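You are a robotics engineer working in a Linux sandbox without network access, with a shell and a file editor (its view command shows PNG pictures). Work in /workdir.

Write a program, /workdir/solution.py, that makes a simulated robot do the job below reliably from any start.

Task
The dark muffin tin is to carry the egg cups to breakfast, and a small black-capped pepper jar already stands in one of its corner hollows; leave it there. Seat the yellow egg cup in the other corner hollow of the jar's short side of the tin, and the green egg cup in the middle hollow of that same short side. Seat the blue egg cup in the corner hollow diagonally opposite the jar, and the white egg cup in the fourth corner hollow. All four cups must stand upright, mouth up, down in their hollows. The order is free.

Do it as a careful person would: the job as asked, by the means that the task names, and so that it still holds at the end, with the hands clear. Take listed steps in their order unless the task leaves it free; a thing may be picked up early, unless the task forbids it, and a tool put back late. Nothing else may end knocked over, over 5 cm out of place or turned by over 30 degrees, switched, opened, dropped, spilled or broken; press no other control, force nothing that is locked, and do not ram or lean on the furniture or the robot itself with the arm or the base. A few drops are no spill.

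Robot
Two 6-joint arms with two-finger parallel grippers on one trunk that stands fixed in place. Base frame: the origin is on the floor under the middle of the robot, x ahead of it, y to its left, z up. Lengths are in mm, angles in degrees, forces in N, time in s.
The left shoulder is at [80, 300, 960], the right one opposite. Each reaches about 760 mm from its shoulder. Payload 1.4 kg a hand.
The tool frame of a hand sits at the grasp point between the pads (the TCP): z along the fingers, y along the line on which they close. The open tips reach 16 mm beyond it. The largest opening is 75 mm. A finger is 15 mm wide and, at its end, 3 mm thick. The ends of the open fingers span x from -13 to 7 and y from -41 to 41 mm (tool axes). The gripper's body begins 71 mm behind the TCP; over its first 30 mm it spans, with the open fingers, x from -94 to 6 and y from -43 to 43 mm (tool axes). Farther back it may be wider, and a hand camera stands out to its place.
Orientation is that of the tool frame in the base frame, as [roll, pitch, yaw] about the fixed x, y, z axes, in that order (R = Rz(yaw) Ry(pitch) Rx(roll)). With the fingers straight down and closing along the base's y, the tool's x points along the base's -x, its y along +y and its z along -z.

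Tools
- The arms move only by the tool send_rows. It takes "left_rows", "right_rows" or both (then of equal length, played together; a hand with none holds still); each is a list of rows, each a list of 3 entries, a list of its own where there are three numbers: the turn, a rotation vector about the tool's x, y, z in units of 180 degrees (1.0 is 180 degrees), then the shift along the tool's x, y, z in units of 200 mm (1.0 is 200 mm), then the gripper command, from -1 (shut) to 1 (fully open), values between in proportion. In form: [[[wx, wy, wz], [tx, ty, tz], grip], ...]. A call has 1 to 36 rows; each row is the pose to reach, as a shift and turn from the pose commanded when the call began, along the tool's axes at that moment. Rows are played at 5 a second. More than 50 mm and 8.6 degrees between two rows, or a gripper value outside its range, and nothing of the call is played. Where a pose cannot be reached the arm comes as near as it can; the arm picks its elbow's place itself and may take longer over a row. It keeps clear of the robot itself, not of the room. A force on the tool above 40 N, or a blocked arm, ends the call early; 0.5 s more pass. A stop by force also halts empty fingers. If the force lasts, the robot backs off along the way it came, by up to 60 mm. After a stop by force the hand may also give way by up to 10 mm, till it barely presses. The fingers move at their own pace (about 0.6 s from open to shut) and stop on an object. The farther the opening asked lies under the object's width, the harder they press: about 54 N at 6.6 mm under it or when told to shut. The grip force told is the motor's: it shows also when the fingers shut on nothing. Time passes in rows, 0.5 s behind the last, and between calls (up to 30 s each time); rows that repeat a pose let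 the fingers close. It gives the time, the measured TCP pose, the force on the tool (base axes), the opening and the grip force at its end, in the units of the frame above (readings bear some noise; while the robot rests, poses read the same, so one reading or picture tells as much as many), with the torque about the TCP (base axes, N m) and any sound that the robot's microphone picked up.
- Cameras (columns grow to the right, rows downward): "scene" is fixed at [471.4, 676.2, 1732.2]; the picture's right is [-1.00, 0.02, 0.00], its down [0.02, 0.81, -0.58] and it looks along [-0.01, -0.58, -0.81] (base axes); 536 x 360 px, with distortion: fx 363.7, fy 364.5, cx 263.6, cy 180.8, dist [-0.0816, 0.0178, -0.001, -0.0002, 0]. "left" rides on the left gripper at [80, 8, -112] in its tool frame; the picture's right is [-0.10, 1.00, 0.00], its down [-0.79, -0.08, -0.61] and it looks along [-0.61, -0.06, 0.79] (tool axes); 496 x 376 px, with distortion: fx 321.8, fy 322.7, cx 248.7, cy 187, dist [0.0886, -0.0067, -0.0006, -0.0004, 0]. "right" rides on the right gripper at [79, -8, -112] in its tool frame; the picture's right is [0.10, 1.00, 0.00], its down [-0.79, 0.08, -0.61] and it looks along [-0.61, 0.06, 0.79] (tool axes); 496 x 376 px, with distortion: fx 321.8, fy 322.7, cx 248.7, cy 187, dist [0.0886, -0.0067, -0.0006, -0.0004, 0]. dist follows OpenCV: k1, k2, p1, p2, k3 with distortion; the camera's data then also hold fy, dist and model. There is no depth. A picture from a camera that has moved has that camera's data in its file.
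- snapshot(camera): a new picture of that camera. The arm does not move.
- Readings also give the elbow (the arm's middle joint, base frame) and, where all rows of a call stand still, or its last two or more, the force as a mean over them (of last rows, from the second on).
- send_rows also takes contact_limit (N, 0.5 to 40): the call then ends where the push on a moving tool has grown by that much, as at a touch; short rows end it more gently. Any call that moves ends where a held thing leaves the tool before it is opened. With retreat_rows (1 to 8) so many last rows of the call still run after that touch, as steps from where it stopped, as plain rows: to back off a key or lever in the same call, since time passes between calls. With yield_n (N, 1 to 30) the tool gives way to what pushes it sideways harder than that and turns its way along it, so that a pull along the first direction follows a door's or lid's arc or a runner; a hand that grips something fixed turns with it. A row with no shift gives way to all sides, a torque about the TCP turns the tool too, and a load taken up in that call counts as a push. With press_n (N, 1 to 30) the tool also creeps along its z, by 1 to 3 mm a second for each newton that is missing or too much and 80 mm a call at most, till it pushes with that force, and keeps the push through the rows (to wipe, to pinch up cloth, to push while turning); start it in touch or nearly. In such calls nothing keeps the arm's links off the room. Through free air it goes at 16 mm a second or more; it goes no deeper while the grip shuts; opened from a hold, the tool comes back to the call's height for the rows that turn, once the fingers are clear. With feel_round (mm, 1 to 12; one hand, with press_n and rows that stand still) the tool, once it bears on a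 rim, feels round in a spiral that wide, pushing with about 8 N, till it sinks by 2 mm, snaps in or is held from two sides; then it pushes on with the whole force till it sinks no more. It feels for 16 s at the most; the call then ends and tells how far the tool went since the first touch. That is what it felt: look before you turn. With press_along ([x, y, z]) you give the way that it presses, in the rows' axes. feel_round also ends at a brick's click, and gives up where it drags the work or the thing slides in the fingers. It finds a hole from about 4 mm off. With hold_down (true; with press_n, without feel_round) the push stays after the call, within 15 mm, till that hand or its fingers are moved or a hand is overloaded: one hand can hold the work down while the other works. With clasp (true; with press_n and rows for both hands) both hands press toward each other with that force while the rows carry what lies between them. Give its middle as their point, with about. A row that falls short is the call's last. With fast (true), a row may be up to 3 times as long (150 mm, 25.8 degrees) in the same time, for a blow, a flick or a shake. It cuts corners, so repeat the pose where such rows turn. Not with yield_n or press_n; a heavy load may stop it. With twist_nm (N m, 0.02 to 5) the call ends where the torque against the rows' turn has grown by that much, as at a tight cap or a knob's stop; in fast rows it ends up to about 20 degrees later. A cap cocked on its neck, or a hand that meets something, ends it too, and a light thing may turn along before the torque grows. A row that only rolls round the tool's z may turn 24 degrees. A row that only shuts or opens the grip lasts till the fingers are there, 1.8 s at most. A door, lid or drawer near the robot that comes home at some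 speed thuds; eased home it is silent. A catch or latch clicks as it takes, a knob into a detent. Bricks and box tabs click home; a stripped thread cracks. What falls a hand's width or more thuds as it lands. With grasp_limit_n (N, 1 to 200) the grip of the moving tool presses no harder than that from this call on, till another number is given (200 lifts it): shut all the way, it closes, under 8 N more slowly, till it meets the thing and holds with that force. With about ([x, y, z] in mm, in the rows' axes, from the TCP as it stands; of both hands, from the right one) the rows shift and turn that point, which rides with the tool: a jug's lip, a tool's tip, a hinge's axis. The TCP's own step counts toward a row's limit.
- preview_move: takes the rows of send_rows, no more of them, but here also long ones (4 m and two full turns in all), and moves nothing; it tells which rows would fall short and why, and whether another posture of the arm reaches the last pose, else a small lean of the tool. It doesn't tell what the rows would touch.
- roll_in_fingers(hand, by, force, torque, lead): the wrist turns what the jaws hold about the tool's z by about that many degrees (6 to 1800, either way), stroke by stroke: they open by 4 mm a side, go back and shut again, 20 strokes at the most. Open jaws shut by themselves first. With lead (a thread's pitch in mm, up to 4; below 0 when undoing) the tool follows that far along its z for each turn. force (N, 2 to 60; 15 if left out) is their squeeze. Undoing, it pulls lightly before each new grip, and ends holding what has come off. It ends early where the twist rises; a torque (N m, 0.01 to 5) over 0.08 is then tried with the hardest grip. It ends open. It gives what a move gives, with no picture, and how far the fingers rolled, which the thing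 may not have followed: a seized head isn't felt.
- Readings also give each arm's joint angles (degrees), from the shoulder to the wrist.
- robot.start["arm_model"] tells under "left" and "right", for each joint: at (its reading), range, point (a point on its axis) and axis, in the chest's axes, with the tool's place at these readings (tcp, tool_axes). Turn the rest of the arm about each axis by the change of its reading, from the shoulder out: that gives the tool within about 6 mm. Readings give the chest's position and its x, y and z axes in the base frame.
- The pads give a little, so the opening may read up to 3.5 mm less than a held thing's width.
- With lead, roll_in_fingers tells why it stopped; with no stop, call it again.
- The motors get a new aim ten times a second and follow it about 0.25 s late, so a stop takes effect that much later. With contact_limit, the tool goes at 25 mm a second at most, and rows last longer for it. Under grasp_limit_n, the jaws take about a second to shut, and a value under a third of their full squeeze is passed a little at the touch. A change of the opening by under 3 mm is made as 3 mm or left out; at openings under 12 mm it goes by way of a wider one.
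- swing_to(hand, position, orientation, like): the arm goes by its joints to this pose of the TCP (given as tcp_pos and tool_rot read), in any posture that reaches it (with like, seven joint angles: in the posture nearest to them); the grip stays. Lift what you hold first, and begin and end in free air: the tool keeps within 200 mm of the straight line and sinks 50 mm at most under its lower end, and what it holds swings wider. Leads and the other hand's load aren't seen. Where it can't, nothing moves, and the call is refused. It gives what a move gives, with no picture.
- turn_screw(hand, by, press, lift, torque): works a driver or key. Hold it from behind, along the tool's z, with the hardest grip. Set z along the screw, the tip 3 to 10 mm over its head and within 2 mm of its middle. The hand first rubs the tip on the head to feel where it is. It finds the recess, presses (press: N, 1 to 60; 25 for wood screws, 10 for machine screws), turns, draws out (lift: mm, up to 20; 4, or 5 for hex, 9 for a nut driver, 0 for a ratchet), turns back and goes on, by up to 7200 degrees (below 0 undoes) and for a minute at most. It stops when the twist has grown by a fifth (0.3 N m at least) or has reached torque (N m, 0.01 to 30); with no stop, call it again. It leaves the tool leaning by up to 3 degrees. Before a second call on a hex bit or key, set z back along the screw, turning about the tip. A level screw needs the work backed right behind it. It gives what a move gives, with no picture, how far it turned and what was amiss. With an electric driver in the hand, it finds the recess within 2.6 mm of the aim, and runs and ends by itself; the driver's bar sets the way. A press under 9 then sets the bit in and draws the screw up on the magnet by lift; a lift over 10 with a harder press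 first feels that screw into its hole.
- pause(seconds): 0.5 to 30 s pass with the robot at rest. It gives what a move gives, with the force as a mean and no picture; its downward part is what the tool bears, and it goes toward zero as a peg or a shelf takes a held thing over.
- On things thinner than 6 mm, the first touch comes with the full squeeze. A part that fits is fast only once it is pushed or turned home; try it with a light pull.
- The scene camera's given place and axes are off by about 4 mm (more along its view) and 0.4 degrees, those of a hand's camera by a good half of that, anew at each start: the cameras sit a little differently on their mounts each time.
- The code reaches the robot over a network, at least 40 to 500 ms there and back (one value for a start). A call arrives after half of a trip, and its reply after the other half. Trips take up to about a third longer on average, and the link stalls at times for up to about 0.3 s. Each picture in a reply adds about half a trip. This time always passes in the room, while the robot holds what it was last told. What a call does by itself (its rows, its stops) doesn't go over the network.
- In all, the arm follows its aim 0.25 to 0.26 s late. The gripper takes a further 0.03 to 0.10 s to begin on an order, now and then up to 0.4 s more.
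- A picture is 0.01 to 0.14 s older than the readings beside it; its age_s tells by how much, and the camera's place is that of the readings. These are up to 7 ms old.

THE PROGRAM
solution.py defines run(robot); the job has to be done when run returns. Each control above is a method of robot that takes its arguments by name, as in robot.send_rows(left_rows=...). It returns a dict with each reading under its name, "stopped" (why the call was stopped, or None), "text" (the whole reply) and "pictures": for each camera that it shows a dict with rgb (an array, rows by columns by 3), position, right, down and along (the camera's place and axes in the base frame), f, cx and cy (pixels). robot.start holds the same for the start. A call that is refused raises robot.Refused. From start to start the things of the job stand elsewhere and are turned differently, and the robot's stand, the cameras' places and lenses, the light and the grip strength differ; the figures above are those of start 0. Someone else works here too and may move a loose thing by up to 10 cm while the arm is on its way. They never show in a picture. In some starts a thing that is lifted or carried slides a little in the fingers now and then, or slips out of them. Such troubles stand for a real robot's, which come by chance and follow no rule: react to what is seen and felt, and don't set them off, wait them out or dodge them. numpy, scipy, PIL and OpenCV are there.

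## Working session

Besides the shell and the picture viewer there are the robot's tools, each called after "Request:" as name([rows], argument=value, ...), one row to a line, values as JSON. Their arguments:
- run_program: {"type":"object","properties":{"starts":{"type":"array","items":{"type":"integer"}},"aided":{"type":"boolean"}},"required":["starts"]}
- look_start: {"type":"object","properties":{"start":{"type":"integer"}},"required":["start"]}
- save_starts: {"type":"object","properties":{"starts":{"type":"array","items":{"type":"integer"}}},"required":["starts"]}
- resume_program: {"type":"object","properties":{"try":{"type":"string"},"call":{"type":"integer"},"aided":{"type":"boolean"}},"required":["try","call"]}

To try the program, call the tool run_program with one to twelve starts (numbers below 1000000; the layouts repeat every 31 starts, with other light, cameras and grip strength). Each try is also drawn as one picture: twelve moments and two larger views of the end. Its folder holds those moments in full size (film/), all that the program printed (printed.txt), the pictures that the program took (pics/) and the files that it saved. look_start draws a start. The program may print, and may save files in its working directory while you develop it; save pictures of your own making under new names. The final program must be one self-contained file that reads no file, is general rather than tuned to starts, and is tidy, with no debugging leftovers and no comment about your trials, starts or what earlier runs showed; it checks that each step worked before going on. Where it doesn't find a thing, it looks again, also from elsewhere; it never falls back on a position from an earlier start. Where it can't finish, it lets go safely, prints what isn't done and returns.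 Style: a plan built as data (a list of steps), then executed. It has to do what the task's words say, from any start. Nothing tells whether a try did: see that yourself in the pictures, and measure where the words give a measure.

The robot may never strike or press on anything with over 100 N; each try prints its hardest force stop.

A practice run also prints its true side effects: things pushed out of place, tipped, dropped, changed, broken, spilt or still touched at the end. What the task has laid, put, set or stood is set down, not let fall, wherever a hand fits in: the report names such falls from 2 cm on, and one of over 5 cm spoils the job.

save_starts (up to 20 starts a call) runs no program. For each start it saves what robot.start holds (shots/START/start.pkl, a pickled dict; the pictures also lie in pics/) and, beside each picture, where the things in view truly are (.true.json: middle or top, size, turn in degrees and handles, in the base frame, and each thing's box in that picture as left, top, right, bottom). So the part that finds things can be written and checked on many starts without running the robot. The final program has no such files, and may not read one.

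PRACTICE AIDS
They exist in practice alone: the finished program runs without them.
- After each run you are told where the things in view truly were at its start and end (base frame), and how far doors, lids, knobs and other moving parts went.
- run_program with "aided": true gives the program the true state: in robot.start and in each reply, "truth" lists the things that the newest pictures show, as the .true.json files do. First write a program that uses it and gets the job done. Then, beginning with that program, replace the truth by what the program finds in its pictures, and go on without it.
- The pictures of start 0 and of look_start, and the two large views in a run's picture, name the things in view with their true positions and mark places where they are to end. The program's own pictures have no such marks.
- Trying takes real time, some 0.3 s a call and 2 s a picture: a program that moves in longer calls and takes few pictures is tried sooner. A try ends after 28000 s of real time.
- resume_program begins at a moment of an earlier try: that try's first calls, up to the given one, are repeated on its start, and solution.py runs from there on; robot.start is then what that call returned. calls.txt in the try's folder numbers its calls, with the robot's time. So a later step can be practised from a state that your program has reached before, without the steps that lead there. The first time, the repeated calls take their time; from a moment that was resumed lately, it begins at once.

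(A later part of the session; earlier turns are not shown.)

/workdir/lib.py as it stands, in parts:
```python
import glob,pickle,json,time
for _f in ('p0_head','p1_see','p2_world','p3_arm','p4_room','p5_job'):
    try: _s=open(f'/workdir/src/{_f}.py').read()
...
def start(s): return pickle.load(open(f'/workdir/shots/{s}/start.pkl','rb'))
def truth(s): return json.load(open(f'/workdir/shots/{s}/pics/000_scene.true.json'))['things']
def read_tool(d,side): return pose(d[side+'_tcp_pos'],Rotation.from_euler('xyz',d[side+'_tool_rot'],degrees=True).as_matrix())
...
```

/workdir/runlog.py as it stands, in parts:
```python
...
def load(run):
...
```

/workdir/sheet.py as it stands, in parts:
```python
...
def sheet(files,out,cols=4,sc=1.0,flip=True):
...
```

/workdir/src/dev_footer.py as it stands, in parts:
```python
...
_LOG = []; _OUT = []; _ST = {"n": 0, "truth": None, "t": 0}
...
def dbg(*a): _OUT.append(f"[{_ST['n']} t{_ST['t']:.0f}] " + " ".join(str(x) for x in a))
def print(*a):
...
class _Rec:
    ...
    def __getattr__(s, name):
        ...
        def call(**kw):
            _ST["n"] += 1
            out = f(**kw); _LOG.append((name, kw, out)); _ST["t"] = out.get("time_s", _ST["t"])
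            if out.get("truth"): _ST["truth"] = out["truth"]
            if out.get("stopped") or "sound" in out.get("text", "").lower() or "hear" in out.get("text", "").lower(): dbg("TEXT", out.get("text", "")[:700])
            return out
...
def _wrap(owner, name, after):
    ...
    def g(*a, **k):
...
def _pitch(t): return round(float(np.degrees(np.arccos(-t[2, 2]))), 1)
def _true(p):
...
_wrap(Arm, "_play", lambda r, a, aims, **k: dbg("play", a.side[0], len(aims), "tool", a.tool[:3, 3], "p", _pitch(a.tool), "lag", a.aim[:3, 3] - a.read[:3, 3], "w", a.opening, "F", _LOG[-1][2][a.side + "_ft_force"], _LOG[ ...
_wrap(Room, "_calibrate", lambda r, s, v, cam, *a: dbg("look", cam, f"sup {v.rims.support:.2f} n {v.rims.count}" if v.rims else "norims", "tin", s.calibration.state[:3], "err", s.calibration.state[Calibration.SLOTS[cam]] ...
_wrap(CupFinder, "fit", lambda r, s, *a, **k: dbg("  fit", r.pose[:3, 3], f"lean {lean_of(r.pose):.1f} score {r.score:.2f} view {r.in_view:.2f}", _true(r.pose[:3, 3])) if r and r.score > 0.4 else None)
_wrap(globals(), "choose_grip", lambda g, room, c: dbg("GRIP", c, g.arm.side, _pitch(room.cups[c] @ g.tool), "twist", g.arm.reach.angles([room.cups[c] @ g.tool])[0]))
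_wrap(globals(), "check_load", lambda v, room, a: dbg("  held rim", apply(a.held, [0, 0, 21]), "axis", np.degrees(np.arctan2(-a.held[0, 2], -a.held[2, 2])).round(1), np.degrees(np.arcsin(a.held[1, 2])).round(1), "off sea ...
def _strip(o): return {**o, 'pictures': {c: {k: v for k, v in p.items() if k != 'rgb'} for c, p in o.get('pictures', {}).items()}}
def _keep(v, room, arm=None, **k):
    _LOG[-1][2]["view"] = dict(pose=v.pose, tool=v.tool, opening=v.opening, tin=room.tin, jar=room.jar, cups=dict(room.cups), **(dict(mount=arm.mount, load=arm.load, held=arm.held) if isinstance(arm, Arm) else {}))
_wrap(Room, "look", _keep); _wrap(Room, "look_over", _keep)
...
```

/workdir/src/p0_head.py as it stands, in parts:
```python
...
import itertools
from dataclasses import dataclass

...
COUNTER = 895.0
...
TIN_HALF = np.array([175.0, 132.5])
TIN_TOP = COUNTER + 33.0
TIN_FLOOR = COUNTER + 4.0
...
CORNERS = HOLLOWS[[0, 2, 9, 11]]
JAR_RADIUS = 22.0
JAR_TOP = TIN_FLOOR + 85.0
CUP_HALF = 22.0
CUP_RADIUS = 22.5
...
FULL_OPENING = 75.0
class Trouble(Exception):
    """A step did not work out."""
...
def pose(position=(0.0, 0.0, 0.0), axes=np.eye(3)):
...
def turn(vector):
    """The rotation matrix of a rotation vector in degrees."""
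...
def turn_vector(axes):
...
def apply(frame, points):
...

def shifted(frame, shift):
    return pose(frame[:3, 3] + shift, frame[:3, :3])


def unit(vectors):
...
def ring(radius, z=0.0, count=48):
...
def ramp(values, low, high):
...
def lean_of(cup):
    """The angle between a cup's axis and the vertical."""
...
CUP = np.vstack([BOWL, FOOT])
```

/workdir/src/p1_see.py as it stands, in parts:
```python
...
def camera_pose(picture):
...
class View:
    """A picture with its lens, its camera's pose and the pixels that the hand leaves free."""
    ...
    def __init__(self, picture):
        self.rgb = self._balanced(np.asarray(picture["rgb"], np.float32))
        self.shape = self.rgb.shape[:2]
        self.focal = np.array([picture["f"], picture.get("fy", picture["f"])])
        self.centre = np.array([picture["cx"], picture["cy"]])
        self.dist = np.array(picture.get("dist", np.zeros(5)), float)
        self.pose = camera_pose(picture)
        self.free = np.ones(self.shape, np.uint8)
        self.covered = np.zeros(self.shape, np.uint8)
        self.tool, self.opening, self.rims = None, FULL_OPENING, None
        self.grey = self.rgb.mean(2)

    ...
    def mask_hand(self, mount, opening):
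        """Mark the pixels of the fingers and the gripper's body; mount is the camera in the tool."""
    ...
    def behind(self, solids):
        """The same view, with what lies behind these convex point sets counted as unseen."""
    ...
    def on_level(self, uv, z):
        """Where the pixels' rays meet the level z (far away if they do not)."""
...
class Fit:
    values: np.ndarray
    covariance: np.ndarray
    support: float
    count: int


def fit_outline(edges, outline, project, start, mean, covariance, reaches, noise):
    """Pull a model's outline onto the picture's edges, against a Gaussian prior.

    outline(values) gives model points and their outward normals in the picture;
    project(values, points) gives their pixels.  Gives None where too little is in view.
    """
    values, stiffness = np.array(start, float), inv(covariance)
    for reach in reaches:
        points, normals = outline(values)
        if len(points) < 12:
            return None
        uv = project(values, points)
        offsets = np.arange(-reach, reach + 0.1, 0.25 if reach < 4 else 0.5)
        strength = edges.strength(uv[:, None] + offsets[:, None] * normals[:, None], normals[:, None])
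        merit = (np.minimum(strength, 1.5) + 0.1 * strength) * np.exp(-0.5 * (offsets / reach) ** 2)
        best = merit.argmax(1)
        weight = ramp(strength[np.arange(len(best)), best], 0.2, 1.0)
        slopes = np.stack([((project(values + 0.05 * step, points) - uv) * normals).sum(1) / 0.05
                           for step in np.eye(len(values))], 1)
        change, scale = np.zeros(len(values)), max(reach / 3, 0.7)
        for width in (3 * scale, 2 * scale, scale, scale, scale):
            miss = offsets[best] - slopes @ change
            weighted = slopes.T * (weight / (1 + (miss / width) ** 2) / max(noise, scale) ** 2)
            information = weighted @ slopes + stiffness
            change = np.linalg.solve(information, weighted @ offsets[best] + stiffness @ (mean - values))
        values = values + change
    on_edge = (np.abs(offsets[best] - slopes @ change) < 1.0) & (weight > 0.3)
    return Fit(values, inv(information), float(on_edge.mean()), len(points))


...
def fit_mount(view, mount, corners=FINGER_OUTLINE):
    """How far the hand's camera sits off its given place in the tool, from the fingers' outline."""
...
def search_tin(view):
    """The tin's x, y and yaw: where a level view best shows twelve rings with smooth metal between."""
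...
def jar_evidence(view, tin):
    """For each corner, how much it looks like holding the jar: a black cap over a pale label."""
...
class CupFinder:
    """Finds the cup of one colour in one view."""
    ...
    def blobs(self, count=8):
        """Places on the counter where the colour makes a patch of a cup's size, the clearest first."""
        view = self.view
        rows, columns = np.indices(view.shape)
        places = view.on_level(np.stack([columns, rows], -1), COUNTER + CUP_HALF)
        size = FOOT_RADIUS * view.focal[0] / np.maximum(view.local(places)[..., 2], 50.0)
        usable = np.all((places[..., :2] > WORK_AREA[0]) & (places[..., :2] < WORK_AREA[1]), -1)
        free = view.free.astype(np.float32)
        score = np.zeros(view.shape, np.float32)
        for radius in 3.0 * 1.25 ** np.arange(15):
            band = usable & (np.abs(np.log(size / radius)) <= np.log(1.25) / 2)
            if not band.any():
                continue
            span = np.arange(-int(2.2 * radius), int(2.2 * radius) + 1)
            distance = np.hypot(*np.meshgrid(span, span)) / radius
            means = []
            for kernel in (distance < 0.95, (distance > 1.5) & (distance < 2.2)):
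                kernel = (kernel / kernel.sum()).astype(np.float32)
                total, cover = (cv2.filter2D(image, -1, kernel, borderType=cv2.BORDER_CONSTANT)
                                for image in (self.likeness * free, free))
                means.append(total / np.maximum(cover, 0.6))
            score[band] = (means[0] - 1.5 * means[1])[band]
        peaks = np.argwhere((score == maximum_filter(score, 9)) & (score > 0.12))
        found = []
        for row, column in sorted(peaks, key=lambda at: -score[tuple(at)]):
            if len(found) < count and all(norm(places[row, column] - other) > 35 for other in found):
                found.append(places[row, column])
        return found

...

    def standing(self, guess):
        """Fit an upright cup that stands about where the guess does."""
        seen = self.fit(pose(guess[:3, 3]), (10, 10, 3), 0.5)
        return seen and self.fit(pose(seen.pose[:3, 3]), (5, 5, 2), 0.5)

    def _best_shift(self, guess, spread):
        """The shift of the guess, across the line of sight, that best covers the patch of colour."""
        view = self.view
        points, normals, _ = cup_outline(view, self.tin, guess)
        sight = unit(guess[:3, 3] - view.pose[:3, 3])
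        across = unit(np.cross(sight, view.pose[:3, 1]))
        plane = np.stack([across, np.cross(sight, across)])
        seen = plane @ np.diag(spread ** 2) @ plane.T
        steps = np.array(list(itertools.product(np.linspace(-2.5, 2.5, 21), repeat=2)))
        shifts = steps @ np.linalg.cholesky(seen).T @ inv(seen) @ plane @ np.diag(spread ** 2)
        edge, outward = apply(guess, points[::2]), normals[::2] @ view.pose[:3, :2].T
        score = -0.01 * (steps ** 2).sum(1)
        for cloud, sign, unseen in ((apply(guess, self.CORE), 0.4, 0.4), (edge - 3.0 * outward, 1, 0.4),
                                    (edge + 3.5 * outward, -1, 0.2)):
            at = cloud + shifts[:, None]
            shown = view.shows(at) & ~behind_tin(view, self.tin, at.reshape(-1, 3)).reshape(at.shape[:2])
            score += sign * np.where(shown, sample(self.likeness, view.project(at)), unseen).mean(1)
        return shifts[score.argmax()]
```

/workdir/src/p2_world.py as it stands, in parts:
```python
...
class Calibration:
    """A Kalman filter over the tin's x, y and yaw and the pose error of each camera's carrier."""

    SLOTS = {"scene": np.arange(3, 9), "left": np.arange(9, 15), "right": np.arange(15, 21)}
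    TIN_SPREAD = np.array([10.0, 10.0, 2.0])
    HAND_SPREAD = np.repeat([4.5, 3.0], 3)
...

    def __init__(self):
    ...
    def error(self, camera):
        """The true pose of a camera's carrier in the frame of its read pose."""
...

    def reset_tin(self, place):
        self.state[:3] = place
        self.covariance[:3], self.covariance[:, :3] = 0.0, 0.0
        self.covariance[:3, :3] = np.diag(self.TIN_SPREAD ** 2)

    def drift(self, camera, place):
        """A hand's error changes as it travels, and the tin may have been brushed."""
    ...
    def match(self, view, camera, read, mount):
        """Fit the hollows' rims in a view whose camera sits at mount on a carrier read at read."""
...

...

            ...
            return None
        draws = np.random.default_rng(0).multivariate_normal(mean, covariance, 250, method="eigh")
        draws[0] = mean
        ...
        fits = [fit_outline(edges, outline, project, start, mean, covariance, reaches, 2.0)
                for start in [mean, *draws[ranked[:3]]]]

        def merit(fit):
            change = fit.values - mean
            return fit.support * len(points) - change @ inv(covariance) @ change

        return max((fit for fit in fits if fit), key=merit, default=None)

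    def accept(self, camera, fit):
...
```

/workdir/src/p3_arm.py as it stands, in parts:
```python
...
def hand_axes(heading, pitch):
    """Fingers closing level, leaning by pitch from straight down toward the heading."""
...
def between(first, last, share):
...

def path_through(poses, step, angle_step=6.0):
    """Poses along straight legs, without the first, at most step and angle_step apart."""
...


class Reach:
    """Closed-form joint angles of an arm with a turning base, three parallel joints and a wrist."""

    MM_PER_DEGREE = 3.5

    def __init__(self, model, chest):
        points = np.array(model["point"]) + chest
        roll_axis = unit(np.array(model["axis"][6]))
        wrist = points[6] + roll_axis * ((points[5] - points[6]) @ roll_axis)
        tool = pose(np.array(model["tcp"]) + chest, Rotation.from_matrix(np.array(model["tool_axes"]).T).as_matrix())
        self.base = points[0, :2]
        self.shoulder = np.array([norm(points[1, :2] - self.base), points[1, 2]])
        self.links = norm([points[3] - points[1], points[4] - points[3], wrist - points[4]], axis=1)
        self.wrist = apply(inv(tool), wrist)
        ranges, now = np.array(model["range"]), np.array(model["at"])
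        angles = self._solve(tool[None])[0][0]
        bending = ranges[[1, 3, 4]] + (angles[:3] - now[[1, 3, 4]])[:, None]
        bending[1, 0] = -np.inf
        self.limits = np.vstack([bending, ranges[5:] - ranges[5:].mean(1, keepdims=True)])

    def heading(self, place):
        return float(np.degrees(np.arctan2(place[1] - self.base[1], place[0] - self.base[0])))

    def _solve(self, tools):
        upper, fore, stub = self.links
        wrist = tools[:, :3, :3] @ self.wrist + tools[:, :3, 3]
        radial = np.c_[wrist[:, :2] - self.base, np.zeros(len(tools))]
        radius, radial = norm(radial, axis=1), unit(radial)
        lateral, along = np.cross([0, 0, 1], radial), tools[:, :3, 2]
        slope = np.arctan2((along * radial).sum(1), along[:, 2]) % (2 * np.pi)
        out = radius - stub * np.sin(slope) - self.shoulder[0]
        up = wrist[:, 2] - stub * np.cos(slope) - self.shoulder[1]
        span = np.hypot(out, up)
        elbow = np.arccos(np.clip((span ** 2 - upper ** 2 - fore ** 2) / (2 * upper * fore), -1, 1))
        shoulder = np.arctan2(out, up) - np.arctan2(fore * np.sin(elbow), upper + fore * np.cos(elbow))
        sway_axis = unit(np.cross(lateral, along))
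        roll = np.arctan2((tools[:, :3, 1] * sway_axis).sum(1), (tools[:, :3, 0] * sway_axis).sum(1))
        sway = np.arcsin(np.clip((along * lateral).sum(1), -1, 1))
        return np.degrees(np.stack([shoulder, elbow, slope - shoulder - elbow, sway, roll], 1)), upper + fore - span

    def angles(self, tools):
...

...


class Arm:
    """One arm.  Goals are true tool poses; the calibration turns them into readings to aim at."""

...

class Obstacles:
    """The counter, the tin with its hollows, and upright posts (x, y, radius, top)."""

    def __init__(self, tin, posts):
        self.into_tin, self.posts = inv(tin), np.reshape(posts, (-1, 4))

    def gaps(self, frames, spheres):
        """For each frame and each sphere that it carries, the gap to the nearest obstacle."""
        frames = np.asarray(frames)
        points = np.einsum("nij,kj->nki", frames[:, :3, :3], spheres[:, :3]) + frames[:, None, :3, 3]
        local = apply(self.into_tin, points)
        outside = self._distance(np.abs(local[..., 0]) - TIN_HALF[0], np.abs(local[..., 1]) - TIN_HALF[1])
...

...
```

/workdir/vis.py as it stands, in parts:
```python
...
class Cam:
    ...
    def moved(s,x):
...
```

Request:
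run_program(starts=[2], aided=true)

```text
start 2: the program ran to its end; ended at 54 s after 47 calls; force stops 0; side effects: none; picture: runs/007_start2/film.png
truly, at the start (base frame, mm): egg cup middle [403.0, -306.0, 917.0], turned -15.0 degrees; muffin tin top [593.0, -190.0, 899.0], turned -90.0 degrees; egg cup middle [572.0, 169.0, 917.0], turned -39.0 degrees; muffin tin top [510.0, 50.0, 899.0], turned -90.0 degrees; egg cup middle [464.0, 147.0, 917.0], turned -2.0 degrees; muffin tin top [427.0, 50.0, 899.0], turned -90.0 degrees; egg cup middle [613.0, -305.0, 917.0], turned -54.0 degrees; muffin tin top [427.0, -190.0, 899.0], turned -90.0 degrees; thermometer button middle [416.0, -532.0, 917.0], slid to -0.0 (shut 0.0, open 5.0); probe thermometer middle [452.0, -631.0, 904.0], turned -160.0 degrees; top cutlery drawer middle [545.0, 125.0, 796.0], slid to 0.0 (shut 0.0, open 410.0); top utensil drawer middle [545.0, -455.0, 796.0], slid to 0.0 (shut 0.0, open 410.0); pepper jar middle [593.0, 50.0, 941.0], turned -90.0 degrees; kettle switch middle [653.0, -388.0, 933.0], turned to 0.0 degrees (shut 0.0, open 14.0); muffin tin middle [510.0, -70.0, 911.0], turned -90.0 degrees
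truly, at the end (base frame, mm): egg cup middle [403.0, -306.0, 917.0], turned -15.0 degrees; muffin tin top [593.0, -190.0, 899.0], turned -90.0 degrees; egg cup middle [572.0, 169.0, 917.0], turned -39.0 degrees; muffin tin top [510.0, 50.0, 899.0], turned -90.0 degrees; egg cup middle [464.0, 147.0, 917.0], turned -2.0 degrees; muffin tin top [427.0, 50.0, 899.0], turned -90.0 degrees; egg cup middle [613.0, -305.0, 917.0], turned -54.0 degrees; muffin tin top [427.0, -190.0, 899.0], turned -90.0 degrees; thermometer button middle [416.0, -532.0, 917.0], slid to -0.0 (shut 0.0, open 5.0); probe thermometer middle [452.0, -631.0, 904.0], turned -160.0 degrees; top utensil drawer middle [545.0, -455.0, 796.0], slid to 0.0 (shut 0.0, open 410.0); kettle switch middle [653.0, -388.0, 933.0], turned to 0.0 degrees (shut 0.0, open 14.0); muffin tin middle [510.0, -70.0, 911.0], turned -90.0 degrees; top cutlery drawer middle [545.0, 125.0, 796.0], slid to 0.0 (shut 0.0, open 410.0)
truly, parts that move: thermometer button slides from 0 (shut) to 5 (open) mm: -0 at the start, -0 to -0 on the way, -0 at the end; top cutlery drawer slides from 0 (shut) to 410 (open) mm: 0 at the start, 0 to 0 on the way, 0 at the end; top utensil drawer slides from 0 (shut) to 410 (open) mm: 0 at the start, 0 to 0 on the way, 0 at the end; kettle switch turns from 0 (shut) to 14 (open) degrees: 0 at the start, 0 to 0 on the way, 0 at the end; compost bucket handle turns from 0 (shut) to 170 (open) degrees: -0 at the start, -0 to -0 on the way, -0 at the end
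52 tool [572.1 284.  921.7] 52.3 camera above counter 31.242814694497497 [0.4, 0.1, 1.7] None
60 tool [571.8 284.5 924.5] 60.4 camera above counter 14.473793697481142 [1.3, 0.5, 0.8] stopped in row 11 (left hand): the force on the tool changed by as much as was asked; the commanded pose now lies on the row's line, as far along as the tool got
70 tool [571.2 284.8 951.9] 70.2 camera above counter 18.340223220333428 [0.0, 0.3, -0.9] stopped in row 11 (left hand): the force on the tool changed by as much as was asked; the commanded pose now lies on the row's line, as far along as the tool got
80 tool [570.7 284.2 977.5] 80.1 camera above counter 21.413636048298713 [0.7, 0.2, -1.9] stopped in row 12 (left hand): the force on the tool changed by as much as was asked; the commanded pose now lies on the row's line, as far along as the tool got
90 tool [ 571.4  283.9 1003.1] 91.1 camera above counter 24.04785483904675 [-0.6, -0.7, -1.1] stopped in row 12 (left hand): the force on the tool changed by as much as was asked; the commanded pose now lies on the row's line, as far along as the tool got
```

```bash
cd /workdir && grep -E "play|look left" runs/007_start2/debug.txt | sed -n '9,60p' | cut -c1-140; python3 - <<'E'
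import runlog,cv2,numpy as np
st,L=runlog.load('007'); ims=[]
for n,(name,kw,o) in enumerate(L,1):
    if 'scene' in o['pictures'] and n>8: ims.append(cv2.resize(o['pictures']['scene']['rgb'][20:140,170:330,::-1],None,fx=2.5,fy=2.5,interpolation=cv2.INTER_CUBIC))
cv2.imwrite('view/s.png',np.hstack(ims[2::2]))
E
```

```text
[11 t17] play l 2 tool [571.3 284.6 921.6] p 52.3 lag [-1.3  0.5 -6.7] w 75.0 F [0.4, 0.1, 1.7] 0.0
[12 t17] look left norims tin [509.9 -69.7  90.3] err [ 3.9  2.   1.1 -0.8  1.2 -2.9]
[14 t19] play l 4 tool [568.9 283.7 955. ] p 51.0 lag [1.1 1.3 9.2] w 75.0 F [0.0, 0.6, -2.5] 0.0
[15 t21] play l 5 tool [570.9 284.7 966.3] p 60.5 lag [-0.8  0.3 -8. ] w 75.0 F [0.8, 0.5, 3.3] 0.1
[16 t21] look left norims tin [509.9 -69.7  90.3] err [ 3.9  2.   1.1 -0.8  1.2 -2.9]
[19 t25] play l 2 tool [570.9 284.8 924.1] p 60.3 lag [0.  0.3 0. ] w 75.0 F [1.3, 0.5, 0.8] 0.0
[20 t25] look left norims tin [509.9 -69.7  90.3] err [ 3.9  2.1  1.1 -0.8  1.2 -2.9]
[22 t27] play l 4 tool [568.4 284.6 973.2] p 58.6 lag [ 1.5  0.4 10.1] w 75.0 F [-0.6, 0.7, -2.6] 0.1
[23 t28] play l 5 tool [569.9 285.5 988.3] p 70.3 lag [ 0.1 -0.5 -6.4] w 75.0 F [0.1, 0.2, 2.3] 0.1
[24 t28] look left norims tin [509.8 -69.7  90.3] err [ 3.9  2.1  1.1 -0.8  1.2 -2.9]
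[27 t33] play l 2 tool [570.5 285.3 951.4] p 70.2 lag [0.  0.3 0.1] w 75.0 F [0.0, 0.3, -0.9] 0.0
[28 t33] look left norims tin [509.8 -69.7  90.3] err [ 3.9  2.1  1.1 -0.8  1.2 -2.9]
[30 t34] play l 4 tool [568.2 283.9 998.1] p 68.7 lag [1.7 1.2 8.8] w 75.0 F [3.0, 1.3, -2.9] 0.0
[31 t36] play l 5 tool [ 569.8  284.  1008.8] p 79.9 lag [ 0.2  1.  -4.4] w 75.0 F [-0.1, 0.3, 3.9] 0.1
[32 t36] look left norims tin [509.8 -69.7  90.3] err [ 3.9  2.1  1.1 -0.8  1.2 -2.9]
[35 t40] play l 2 tool [569.9 284.9 976.9] p 80.1 lag [ 0.7 -0.4  1.9] w 75.0 F [0.7, 0.2, -1.9] 0.0
[36 t40] look left norims tin [509.7 -69.7  90.2] err [ 3.9  2.1  1.  -0.8  1.2 -2.9]
[38 t42] play l 4 tool [ 569.9  285.5 1019.6] p 78.0 lag [-0.1 -0.4  9.8] w 75.0 F [-0.9, 0.2, -3.5] 0.0
[39 t44] play l 5 tool [ 569.5  285.1 1028.6] p 89.0 lag [ 0.4 -0.1 -3.6] w 75.0 F [-2.2, 0.1, 3.4] 0.1
[40 t44] look left norims tin [509.7 -69.7  90.2] err [ 3.9  2.1  1.  -0.8  1.2 -2.9]
[43 t48] play l 2 tool [ 570.4  284.7 1002.4] p 91.1 lag [ 0.  -0.1 -0.1] w 75.0 F [-0.6, -0.7, -1.1] 0.1
[44 t48] look left norims tin [509.7 -69.7  90.2] err [ 3.9  2.1  1.  -0.8  1.2 -2.9]
[46 t50] play l 4 tool [ 570.1  285.4 1040.2] p 88.6 lag [-0.2 -0.4  9.8] w 75.0 F [-0.5, 0.0, -4.8] 0.1
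[47 t54] play l 17 tool [ 269.8  398.1 1031.1] p 18.0 lag [-1.3 -1.  -1.1] w 75.0 F [0.7, 0.2, -0.5] 0.0
```

View /workdir/view/s.png

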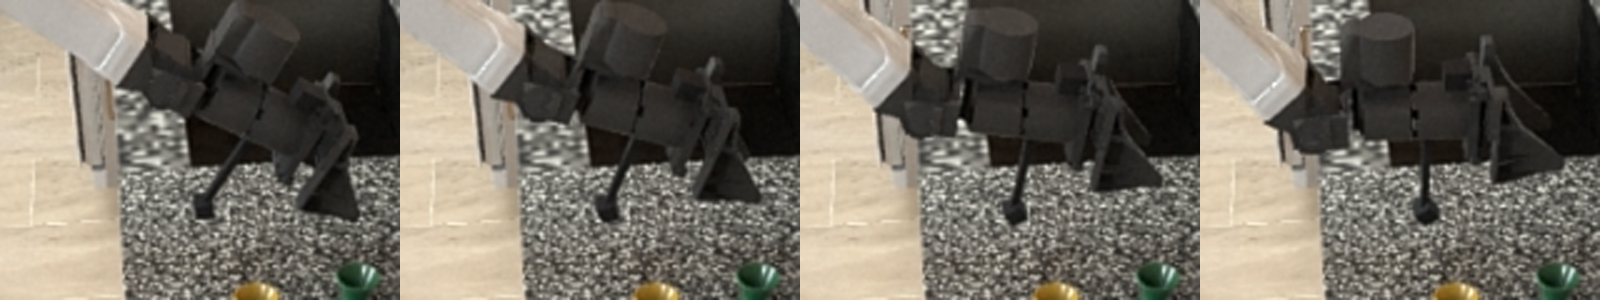

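```bash
cd /workdir && python3 - <<'E'
s=open('src/p3_arm.py').read()
a=s.index('class Reach:'); b=s.index('class Arm:')
s=s[:a]+'''class Reach:
    """Closed-form joint angles of an arm with a turning base, three parallel joints and a wrist."""

    MM_PER_DEGREE = 3.5

    def __init__(self, model, chest):
        points = np.array(model["point"]) + chest
        roll_axis = unit(np.array(model["axis"][6]))
        wrist = points[6] + roll_axis * ((points[5] - points[6]) @ roll_axis)
        axes = Rotation.from_matrix(np.array(model["tool_axes"]).T).as_matrix()
        tool = pose(np.array(model["tcp"]) + chest, axes)
        self.base = points[0, :2]
        self.shoulder = np.array([norm(points[1, :2] - self.base), points[1, 2]])
        self.links = norm([points[3] - points[1], points[4] - points[3], wrist - points[4]], axis=1)
        self.wrist = apply(inv(tool), wrist)
        ranges = np.array(model["range"])[[0, 1, 3, 4, 5, 6]]
        self.limits = ranges - ranges.mean(1, keepdims=True)
        self.limits[1:4] = ranges[1:4] + (self.joints([tool])[0, 1:4] - np.array(model["at"])[[1, 3, 4]])[:, None]
        self.limits[2, 0] = -np.inf

    def heading(self, place):
        return float(np.degrees(np.arctan2(place[1] - self.base[1], place[0] - self.base[0])))

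    def _solve(self, tools):
        upper, fore, stub = self.links
        wrist = tools[:, :3, :3] @ self.wrist + tools[:, :3, 3]
        radial = np.c_[wrist[:, :2] - self.base, np.zeros(len(tools))]
        radius, radial = norm(radial, axis=1), unit(radial)
        lateral, along = np.cross([0, 0, 1], radial), tools[:, :3, 2]
        slope = np.arctan2((along * radial).sum(1), along[:, 2]) % (2 * np.pi)
        out = radius - stub * np.sin(slope) - self.shoulder[0]
        up = wrist[:, 2] - stub * np.cos(slope) - self.shoulder[1]
        span = np.hypot(out, up)
        elbow = np.arccos(np.clip((span ** 2 - upper ** 2 - fore ** 2) / (2 * upper * fore), -1, 1))
        shoulder = np.arctan2(out, up) - np.arctan2(fore * np.sin(elbow), upper + fore * np.cos(elbow))
        sway_axis = unit(np.cross(lateral, along))
        roll = np.arctan2((tools[:, :3, 1] * sway_axis).sum(1), (tools[:, :3, 0] * sway_axis).sum(1))
        sway = np.arcsin(np.clip((along * lateral).sum(1), -1, 1))
        joints = [np.arctan2(radial[:, 1], radial[:, 0]), shoulder, elbow, slope - shoulder - elbow, sway, roll]
        return np.degrees(np.stack(joints, 1)), upper + fore - span

    def joints(self, tools):
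        """For each tool pose: base, shoulder, elbow, and the wrist's bend, sway and roll."""
        return self._solve(np.asarray(tools))[0]

    def tool(self, joints):
        base, sway, roll = joints[[0, 4, 5]]
        slopes = np.cumsum(joints[1:4])
        out, up = self.shoulder + self.links @ np.c_[np.sin(np.radians(slopes)), np.cos(np.radians(slopes))]
        axes = turn((0, 0, base)) @ turn((0, slopes[-1], 0)) @ turn((-sway, 0, 0)) @ turn((0, 0, -roll))
        return pose(np.r_[self.base, up] + turn((0, 0, base))[:, 0] * out - axes @ self.wrist, axes)

    def slack(self, tools):
        """Roughly how many mm each tool pose lies within reach (below 0: out of reach)."""
        joints, spare = self._solve(np.asarray(tools))
        room = np.minimum(joints - self.limits[:, 0], self.limits[:, 1] - joints).min(1)
        return np.minimum(spare, room * self.MM_PER_DEGREE)


'''+s[b:]
open('src/p3_arm.py','w').write(s)
E
cat > t_lag.py <<'E'
from lib import *
import sys
d=start(2); r=Reach(d['arm_model']['left'],np.array(d['chest position']))
T=pose([500,200,980],hand_axes(10,30)@turn((12,0,20))); print(np.abs(r.tool(r.joints([T])[0])-T).max())
LOG=pickle.load(open('runs/004_start0/log.pkl','rb')); d=start(0)
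for side in ('left','right'):
    r=Reach(d['arm_model'][side],np.array(d['chest position'])); q0=r.joints([read_tool(d,side)])[0]
    for e in LOG:
        if e['side']==side and side+'_tcp_pos' in e['r']:
            qc=r.joints([pose(e['p'],e['R'])])[0]; q=r.joints([read_tool(e['r'],side)])[0]
            print(side[0],'move',(qc-q0).round(0),'lag',(qc-q).round(2)); q0=qc
st,L=pickle.load(open('runs/007_start2/log.pkl','rb')); r=Reach(st['arm_model']['left'],np.array(st['chest position'])); q0=r.joints([read_tool(st,'left')])[0]
for n,k,o in L:
    if o.get('side')=='left':
        Q=r.joints(o['aims']); q=r.joints([read_tool(o,'left')])[0]
        print('2 move',(Q[-1]-q0).round(0),'last',(Q[-1]-Q[max(-3,-len(Q))]).round(1),'lag',(Q[-1]-q).round(2)); q0=Q[-1]
E
python3 t_lag.py
```

```text
2.2737367544323206e-13
l move [ -0. -12. -21.  23.   0.   1.] lag [-0.08  0.45 -1.53  0.48  0.23  0.17]
l move [-11.  15. -23.  -2.  -0.  -0.] lag [-0.08  1.14 -1.44  0.19  0.11 -0.24]
l move [-3.  9. -1. -9.  0.  0.] lag [-0.16  1.09 -1.54  0.25  0.12 -0.2 ]
l move [14.  5. -3. -0. -0. -0.] lag [ 0.08  0.7  -0.9   0.3  -0.09  0.02]
l move [ 0. -1.  8. -7.  0.  0.] lag [ 0.07 -0.13  0.75 -0.41 -0.09  0.03]
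l move [ -0.   6. -14.  -7.  -0.   0.] lag [ 0.07  0.34  0.01 -0.75  0.02  0.03]
l move [ 0. -1.  9. -8.  0.  0.] lag [ 0.06 -0.39  0.61 -0.62  0.02  0.03]
l move [ 15.   2. -20.  27.   0.  -0.] lag [ 0.19  0.98 -1.42  1.04 -0.16 -0.12]
l move [ 0.  4.  2. -3.  0.  0.] lag [ 0.23  0.79 -0.22  0.23 -0.04 -0.1 ]
l move [ 0.  1.  3. -4.  0.  0.] lag [ 0.14  0.53  0.32 -0.14  0.    0.01]
l move [  0. -18.  26. -26.  -0.   0.] lag [ 0.16 -0.81  0.82 -0.81 -0.08 -0.09]
l move [ -7.  19. -23.  -6.   0.   0.] lag [-0.2   1.05 -1.02 -0.42  0.06 -0.12]
l move [-0.  6. -5. -1.  0.  0.] lag [-0.01  0.7  -0.35 -1.05 -0.2  -0.17]
l move [ -0. -16.  17.  -0.  -0.  -0.] lag [-0.07 -0.36  0.3  -0.04 -0.15 -0.13]
l move [-28.  -5.   2.  13.   0.   0.] lag [-0.1   0.79 -1.15  0.86 -0.02  0.09]
l move [ -3.  14.  -7. -18.   0.   0.] lag [-0.32  0.66 -0.35 -0.51 -0.04 -0.12]
l move [ 30. -26.   6.  50.  -0.  -0.] lag [ 0.31 -0.35 -0.74  0.39 -0.48 -0.23]
r move [  0. -12. -21.  23.  -0.  -1.] lag [ 0.03 -0.55 -0.47  0.22  0.01  0.07]
r move [ 24.  15. -23.  -8.   0.   0.] lag [ 0.51  0.38 -0.21 -0.47 -0.16  0.09]
r move [  6.  26. -23.  -3.   0.   0.] lag [ 0.23  0.38  0.19 -0.17 -0.05  0.1 ]
r move [ -6.   0.   8. -28.  -0.   0.] lag [-0.07  0.37  0.77 -0.55  0.02  0.02]
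r move [17.  1. -4.  8.  0. -0.] lag [ 0.01  0.36  0.47  0.08 -0.01 -0.01]
r move [-32. -33.  26.  22.   0.  -0.] lag [-0.3  -0.5   0.12  0.18  0.24  0.52]
2 move [ 25. -20.  18. -16.   0.   0.] last [ 4.7 -2.6  2.4 -2.7 -0.6 -0.4] lag [ 0.38 -0.52  0.27 -0.15 -0.39 -0.27]
2 move [-43.  23. -24.   1.  -0.  -0.] last [-3.5  4.6 -5.3  0.8 -0.6 -1.8] lag [-0.27  0.17 -0.55  0.58 -0.25 -0.45]
2 move [ 16.  12.  22. -69.   1.  -1.] last [ 0.   0.9  1.8 -2.7  0.   0. ] lag [-0.    0.54  0.63 -0.76  0.06  0.19]
2 move [ 0.  2.  3. -5.  0.  0.] last [ 0.   0.6  0.8 -1.5  0.   0. ] lag [ 0.01  0.47  0.8  -0.96  0.14  0.18]
2 move [0. 0. 0. 0. 0. 0.] last [0. 0. 0. 0. 0. 0.] lag [ 0.03  0.46  0.79 -0.94  0.13  0.18]
2 move [-0. -4. -7. 11.  0.  0.] last [-0.  -1.  -2.5  3.5  0.   0. ] lag [ 0.18 -0.8  -0.4   0.21 -0.09  0.01]
2 move [ -0.  -3.  11. -16.   0.  -0.] last [ 0.   1.   1.8 -2.8  0.   0. ] lag [-0.09  0.63  0.72 -0.83  0.34 -0.06]
2 move [ 0.  3.  4. -8. -0.  0.] last [0. 0. 0. 0. 0. 0.] lag [ 0.04 -0.    0.   -0.   -0.04 -0.02]
2 move [-0. -5. -8. 14.  0. -0.] last [-0.  -1.5 -3.   4.6  0.1 -0. ] lag [-0.02 -0.85 -0.28 -0.24  0.21  0.06]
2 move [ -0.  -2.  11. -19.   0.  -0.] last [ 0.   1.2  1.7 -2.9  0.   0. ] lag [-0.08  0.67  0.52 -0.9   0.02 -0.19]
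2 move [ 0.  4.  4. -7.  0.  0.] last [0. 0. 0. 0. 0. 0.] lag [ 0.13 -0.02 -0.03  0.08 -0.25  0.15]
2 move [-0. -6. -7. 13. -0. -0.] last [-0.  -1.6 -2.7  4.4 -0.  -0.1] lag [ 0.27 -0.57 -0.28 -0.49 -0.35  0.27]
2 move [ -0.   0.  10. -20.   0.  -0.] last [ 0.   1.5  1.6 -3.   0.   0. ] lag [ 0.22  0.59  0.62 -1.35 -0.36 -0.06]
2 move [-0.  4.  3. -8.  0.  0.] last [0. 0. 0. 0. 0. 0.] lag [-0.05  0.1   0.17 -1.01  0.11  0.31]
2 move [ 0. -7. -6. 14. -0. -0.] last [ 0.  -1.9 -2.4  4.6 -0.1 -0. ] lag [-0.08 -0.79  0.49 -1.73  0.17  0.28]
2 move [ -0.   3.   8. -22.   0.  -0.] last [ 0.   1.8  1.4 -3.1  0.   0. ] lag [-0.11  1.06  0.88 -2.92  0.3   0.03]
2 move [ 0.  4.  3. -8. -0. -0.] last [0. 0. 0. 0. 0. 0.] lag [-0.07  0.02  0.   -0.02  0.17 -0.01]
2 move [-0. -8. -5. 14.  0.  0.] last [-0.  -2.3 -2.1  4.7  0.1  0. ] lag [-0.11 -0.73 -0.25 -0.37  0.19  0.02]
2 move [ 27. -22. -22. 116.  -3.   1.] last [ 4.7 -1.1  0.5  4.  -0.1 -1.8] lag [ 0.22 -0.45  0.59 -0.2  -0.44 -0.09]
```

```bash
cd /workdir && sed -n '/^\[43 /,/^\[52 /p' runs/006_start0/debug.txt | grep -v play | cut -c1-150; python3 - <<'E'
import glob,sheet
def pick(run,cam,idx):
    fs=sorted(glob.glob(f'/workdir/runs/{run}/pics/*_{cam}.png')); return [fs[i] for i in idx]
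print(len(glob.glob('/workdir/runs/006_start0/pics/*_left.png')))
sheet.sheet(pick('006_start0','left',[12,13,14,15])+pick('006_start3','right',[4,6,8,9])+pick('006_start4','right',[4,6,7,8]),'view/s.png',4,.8)
E
```

```text
[46 t72] look left sup 0.89 n 80 tin [559.  180.5  90.3] err [ 2.3 -0.5 -0.1 -0.6 -0.2  2.5]
[46 t72]   fit [505.1 -50.6 918.5] lean 0.1 score 0.75 view 0.89 true [503.0, -50.0, 917.0] tilt 0 err [ 2.1 -0.6  1.5]
[46 t72]   fit [505.  -50.5 918.5] lean 0.1 score 0.75 view 0.89 true [503.0, -50.0, 917.0] tilt 0 err [ 2.  -0.5  1.5]
[49 t75] look left sup 0.88 n 43 tin [559.  180.4  90.3] err [ 2.2 -0.5 -0.5 -0.5 -0.2  2.7]
[49 t75]   fit [504.6 -50.6 918. ] lean 0.2 score 0.65 view 0.91 true [503.0, -50.0, 917.0] tilt 0 err [ 1.6 -0.6  1. ]
[49 t75]   fit [504.6 -50.6 918. ] lean 0.2 score 0.65 view 0.91 true [503.0, -50.0, 917.0] tilt 0 err [ 1.6 -0.6  1. ]
[52 t79] look left norims tin [559.  180.4  90.3] err [ 2.2 -0.5 -0.5 -0.5 -0.2  2.7]
28
```

View /workdir/view/s.png

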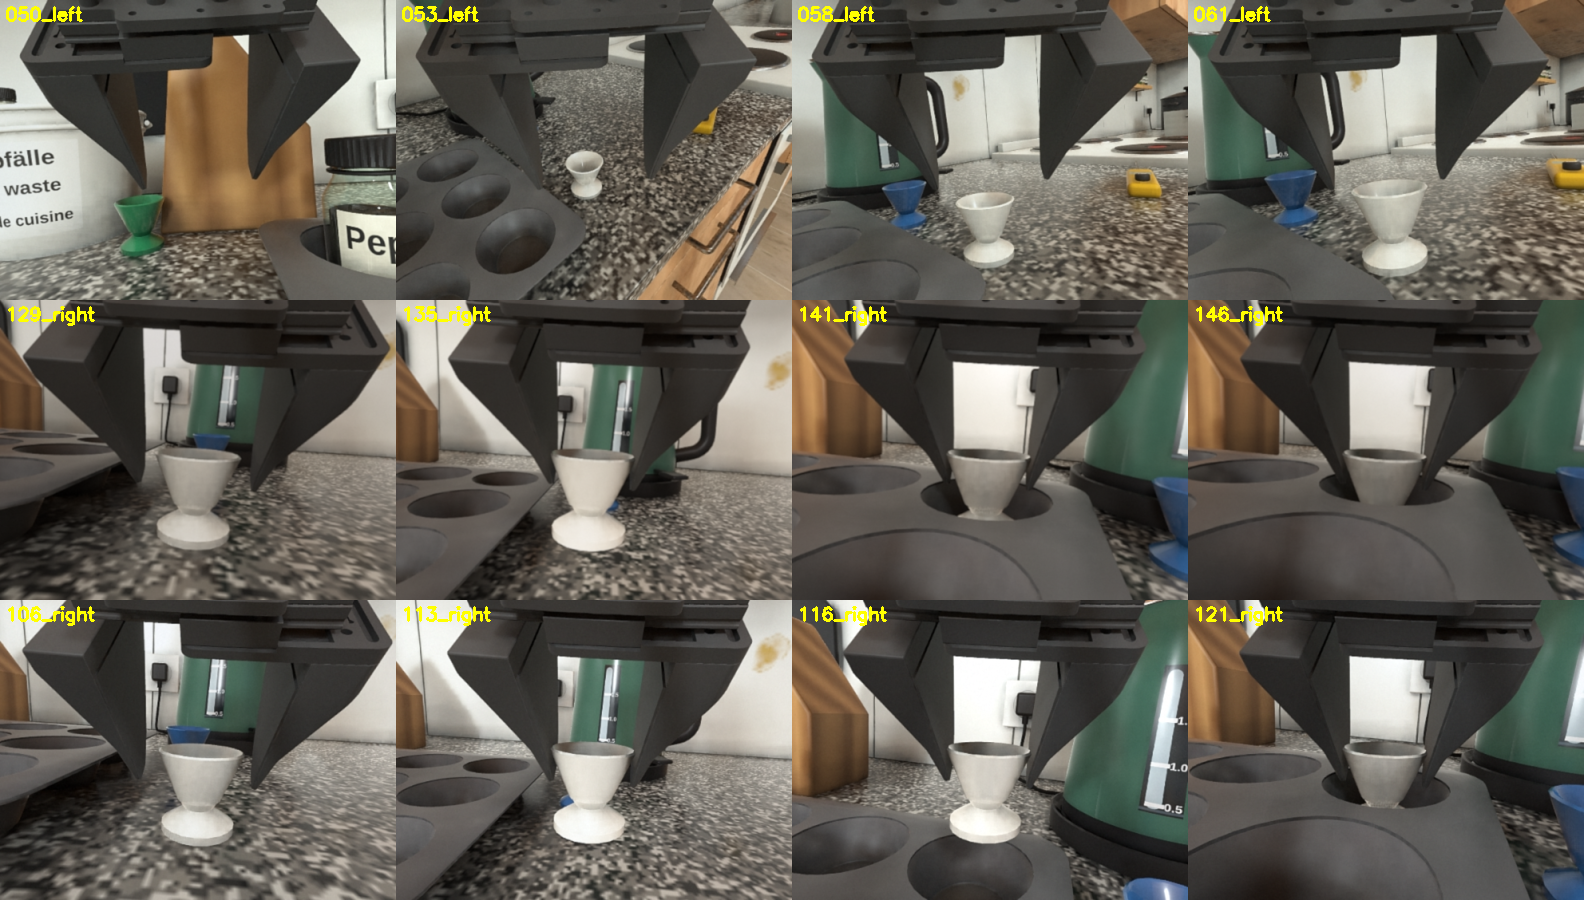

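```bash
cd /workdir && python3 - <<'E'
s=open('src/p3_arm.py').read()
a=s.index('class Arm:'); b=s.index('class Obstacles:')
s=s[:a]+'''class Arm:
    """One arm.  Goals are true tool poses; the calibration turns them into readings to aim at.

    Each soft joint trails its aim by an angle that depends on the way it last moved.  That drag
    is learnt from the readings and added to the aims.
    """

    USUAL_DRAG = np.array([[-0.15, -0.55, -0.6, -0.6, -0.1, -0.1], [0.15, 0.7, 0.6, 0.45, 0.1, 0.1]])
    MOST_LAG = np.array([1.2, 2.0, 2.5, 3.5, 2.0, 2.0])
    FINGER = np.array([[5, 1.5, 13, 2], [-9, 1.5, 11, 2], [5, 3, 2, 2], [-15, 1.5, 2, 2], [4, 4, -12, 3],
                       [-24, 2, -12, 3], [0, 6, -24, 7], [-2, 10, -42, 11], [-34, 8, -38, 10],
                       [-5, 11, -62, 13], [-48, 11, -60, 13]], float)
    BODY = np.array([[x, y, -88, 18] for x in (-78, -44, -10) for y in (-30, 0, 30)]
                    + [[-44, 0, -130, 42], [-44, 0, -175, 42], [-100, 0, -166, 38], [-44, 0, -240, 45]], float)
    CAMERA = np.array(list(itertools.product((-7, 7), (-7, 7), (-5, -19))), float)

    def __init__(self, robot, side, calibration):
        self.robot, self.side, self.calibration = robot, side, calibration
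        self.reach = Reach(robot.start["arm_model"][side], np.array(robot.start["chest position"]))
        self._note(robot.start)
        self.aim = self.read
        self.drag = self.USUAL_DRAG.copy()
        self.grip = 1.0
        self.given_mount = inv(self.read) @ camera_pose(robot.start["pictures"][side])
        self.mount = self.given_mount
        self.load, self.held = None, None

    def _note(self, reply):
        axes = Rotation.from_euler("xyz", reply[self.side + "_tool_rot"], degrees=True).as_matrix()
        self.read = pose(reply[self.side + "_tcp_pos"], axes)
        self.opening = reply[self.side + "_gripper_width"]

    @property
    def tool(self):
        return self.read @ self.calibration.error(self.side)

    def readings(self, tools):
        return np.asarray(tools) @ inv(self.calibration.error(self.side))

    def spheres(self, opening):
        """Spheres (x, y, z, radius) in the tool frame that cover the hand and its camera."""
        finger = self.FINGER + [0, opening / 2, 0, 0]
        camera = apply(self.mount, self.CAMERA)
        stalk = np.linspace([10, 0, -125], camera.mean(0), 5)[:-1]
        return np.vstack([finger, finger * [1, -1, 1, 1], self.BODY, np.insert(np.vstack([camera, stalk]), 3, 6, 1)])

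    def _play(self, aims, **options):
        for first in range(0, len(aims), 36):
            batch = aims[first:first + 36]
            rows = [[(turn_vector(step[:3, :3]) / 180).tolist(), (step[:3, 3] / 200).tolist(), self.grip]
                    for step in inv(self.aim) @ batch]
            try:
                reply = self.robot.send_rows(**{self.side + "_rows": rows}, **options)
            except self.robot.Refused as refusal:
                raise Trouble(f"the {self.side} arm refused a move: {refusal}") from refusal
            self._note(reply)
            self.aim = self.read if reply["stopped"] else batch[-1]
            if reply["stopped"]:
                raise Trouble(f"the {self.side} arm {reply['stopped']}")

    def _aims(self, joints):
        """The aims that make the joints run through these angles, beginning with the present ones."""
        lag, aims = self.reach.joints([self.aim])[0] - joints[0], []
        for step, angles in zip(np.diff(joints, axis=0), joints[1:]):
            wanted = np.where(step > 0, self.drag[1], self.drag[0]) - lag
            lag = lag + np.clip(wanted, np.minimum(4 * step, -0.3 * step), np.maximum(4 * step, -0.3 * step))
            lag = np.clip(lag, -self.MOST_LAG, self.MOST_LAG)
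            aims.append(self.reach.tool(np.clip(angles + lag, *self.reach.safe_limits)))
        return path_through([self.aim, *aims], 45.0, 8.0)

    def _learn_drag(self, joints):
        last_leg = joints[-1] - joints[max(-5, -len(joints))]
        aimed, reached = self.reach.joints([self.aim, self.read])
        for joint in np.flatnonzero((np.abs(last_leg) > 0.8) & (last_leg * (joints[-1] - joints[-2]) > 0)):
            way = int(last_leg[joint] > 0)
            surprise = np.clip(aimed[joint] - reached[joint] - self.drag[way, joint], -0.8, 0.8)
            self.drag[[way, 1 - way], joint] += surprise * np.array([0.6, 0.3])

    def move(self, goals, speed):
        """Go straight through the goals, easing into the last."""
        path = [self.read, *path_through([self.read, *self.readings(goals)], speed / 5, 5.0)]
        path[-1:-1] = [between(path[-2], path[-1], share) for share in (0.6, 0.9)]
        slack = self.reach.slack(path)
        if slack.min() < min(0.0, slack[0] - 0.5):
            raise Trouble(f"the {self.side} arm cannot reach that way")
        joints = self.reach.joints(path)
        self._play(self._aims(joints))
        self._learn_drag(joints)

    def settle(self, goal, tolerance):
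        """Work the soft joints up to a goal nearby."""
        for _ in range(3):
            if norm(goal[:3, 3] - self.tool[:3, 3]) < tolerance:
                return
            self.move([goal], 50.0)
        if norm(goal[:3, 3] - self.tool[:3, 3]) > tolerance + 5:
            raise Trouble(f"the {self.side} hand is held up")

    def set_opening(self, opening, **options):
        self.grip = float(np.clip(2 * opening / FULL_OPENING - 1, -1, 1))
        self._play(np.array([self.aim] * 2), **options)


CUP_SPHERES = np.vstack([np.c_[ring(radius, z, 10), np.full(10, 4.0)] for radius, z in ((16.5, -18), (19, 18))])


'''+s[b:]
s=s.replace("        self.limits[2, 0] = -np.inf\n","        self.limits[2, 0] = -np.inf\n        self.safe_limits = np.maximum(self.limits[:, 0] + 0.5, [-180, -180, 3, -180, -180, -180]), self.limits[:, 1] - 0.5\n")
s=s.replace("def path_through(poses, step, angle_step=6.0):","def path_through(poses, step, angle_step):")
open('src/p3_arm.py','w').write(s)

s=open('src/p2_world.py').read()
s=s.replace('''    def reset_tin(self, place):
        self.state[:3] = place
        self.covariance[:3], self.covariance[:, :3] = 0.0, 0.0
        self.covariance[:3, :3] = np.diag(self.TIN_SPREAD ** 2)
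''','''    def reset_tin(self, place):
        """Start anew with the tin about there; of its two like ends, keep the one that it had."""
        self.state[:3] = [*place[:2], self.state[2] + (place[2] - self.state[2] + 90) % 180 - 90]
        self.covariance[:3], self.covariance[:, :3] = 0.0, 0.0
        self.covariance[:3, :3] = np.diag(self.TIN_SPREAD ** 2)
''')
s=s.replace("TIN_SPREAD = np.array([10.0, 10.0, 2.0])","TIN_SPREAD = np.array([12.0, 12.0, 2.5])")
s=s.replace("covariance, 250, method","covariance, 500, method")
s=s.replace('''        def merit(fit):
            change = fit.values - mean
            return fit.support * len(points) - change @ inv(covariance) @ change

        return max((fit for fit in fits if fit), key=merit, default=None)
''','''        return max(filter(None, fits), key=lambda fit: fit.support * len(points) - fit.surprise, default=None)
''').replace("for start in [mean, *draws[ranked[:3]]]]\n\n","for start in [mean, *draws[ranked[:3]]]]\n")
open('src/p2_world.py','w').write(s)

s=open('src/p1_see.py').read()
s=s.replace("    support: float\n    count: int\n","    support: float\n    count: int\n    surprise: float\n")
s=s.replace("return Fit(values, inv(information), float(on_edge.mean()), len(points))","surprise = float((values - mean) @ stiffness @ (values - mean))\n    return Fit(values, inv(information), float(on_edge.mean()), len(points), surprise)")
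a=s.index('    def standing(self, guess):'); b=s.index('    def _best_shift(')
s=s[:a]+'''    def refit(self, guess):
        """Fit a cup that rests about as guessed; one that stands is taken to stand straight."""
        place, lean = ((10, 10, 3), 0.5) if lean_of(guess) < 5 else ((10, 10, 6), 12.0)
        seen = self.fit(guess, place, lean)
        return seen and self.fit(seen.pose, np.divide(place, 2), lean / 2)

'''+s[b:]
open('src/p1_see.py','w').write(s)

s=open('src/p0_head.py').read()
s=s.replace('''def shifted(frame, shift):
    return pose(frame[:3, 3] + shift, frame[:3, :3])
''','''def shifted(frames, shift):
    return pose(shift) @ frames
''')
open('src/p0_head.py','w').write(s)
E
cat > src/p4_room.py <<'E'


# ---------------------------------------------------------------- looking

# Each cup's hollow, as factors on the jar's place along and across the tin.
SEATS = {"yellow": (1, -1), "green": (1, 0), "white": (-1, 1), "blue": (-1, -1)}
GOOD_SCORE = 0.55
SURE_SCORE = 0.8


def resting(spot, axes=np.eye(3)):
    """The pose of a cup with these axes whose foot is at a spot on a surface."""
    return pose(np.r_[spot[:2] + CUP_HALF * axes[:2, 2], spot[2] - (CUP @ axes[2]).min()], axes)


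class Room:
    """The arms, and what the cameras have shown of the tin, the jar and the cups."""

    def __init__(self, robot):
        self.robot = robot
        self.calibration = Calibration()
        self.arms = [Arm(robot, side, self.calibration) for side in ("left", "right")]
        self.jar_corner = None
        self.cups = {}
        self.seated = set()

    @property
    def tin(self):
        return self.calibration.tin

    def hollow(self, place_in_tin):
        return apply(self.tin, place_in_tin + [0, 0, TIN_FLOOR - TIN_TOP])

    def seat(self, colour):
        """The middle of the floor of a cup's hollow."""
        return self.hollow(self.jar_corner * [*SEATS[colour], 0])

    def over_tin(self, place):
        return bool(np.all(np.abs(apply(inv(self.tin), place)[:2]) < TIN_HALF))

    def solids(self, without=None):
        """Point sets of the jar and the cups that are in no hand."""
        solids = [apply(cup, CUP) for colour, cup in self.cups.items() if colour != without]
        if self.jar_corner is not None:
            jar = np.vstack([ring(JAR_RADIUS + 2, z - TIN_FLOOR, 16) for z in (TIN_TOP, JAR_TOP)])
            solids.append(jar + self.hollow(self.jar_corner))
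        return solids

    def obstacles(self, without=None):
        return Obstacles(self.tin, self.solids(without))

    def _picture(self, camera):
        return View(self.robot.snapshot(camera=camera)["pictures"][camera])

    def _calibrate(self, view, camera, read, mount, load=(), tin_near=None):
        """Correct a view, and the tin's place, by the rims; tells whether they were where expected."""
        self.calibration.drift(camera, read[:3, 3])
        before, trial = self.tin, copy.deepcopy(self.calibration)
        if tin_near is not None:
            trial.reset_tin(tin_near)
        view.pose = read @ trial.error(camera) @ mount
        fit = trial.match(view.behind([*self.solids(), *load]), camera, read, mount)
        if fit is None or fit.support < (0.5 if camera == "scene" else 0.7) or fit.surprise > 30:
            return tin_near is None and (fit is None or fit.count < 100)
        trial.accept(camera, fit)
        on_tin = [colour for colour, cup in self.cups.items() if self.over_tin(cup[:3, 3])]
        self.calibration.state, self.calibration.covariance = trial.state, trial.covariance
        for colour in on_tin:
            self.cups[colour] = self.tin @ inv(before) @ self.cups[colour]
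        view.pose = read @ trial.error(camera) @ mount
        return True

    def look_over(self, search=False):
        """A view of the scene camera, corrected where it shows the tin; to search, it has to."""
        view = self._picture("scene")
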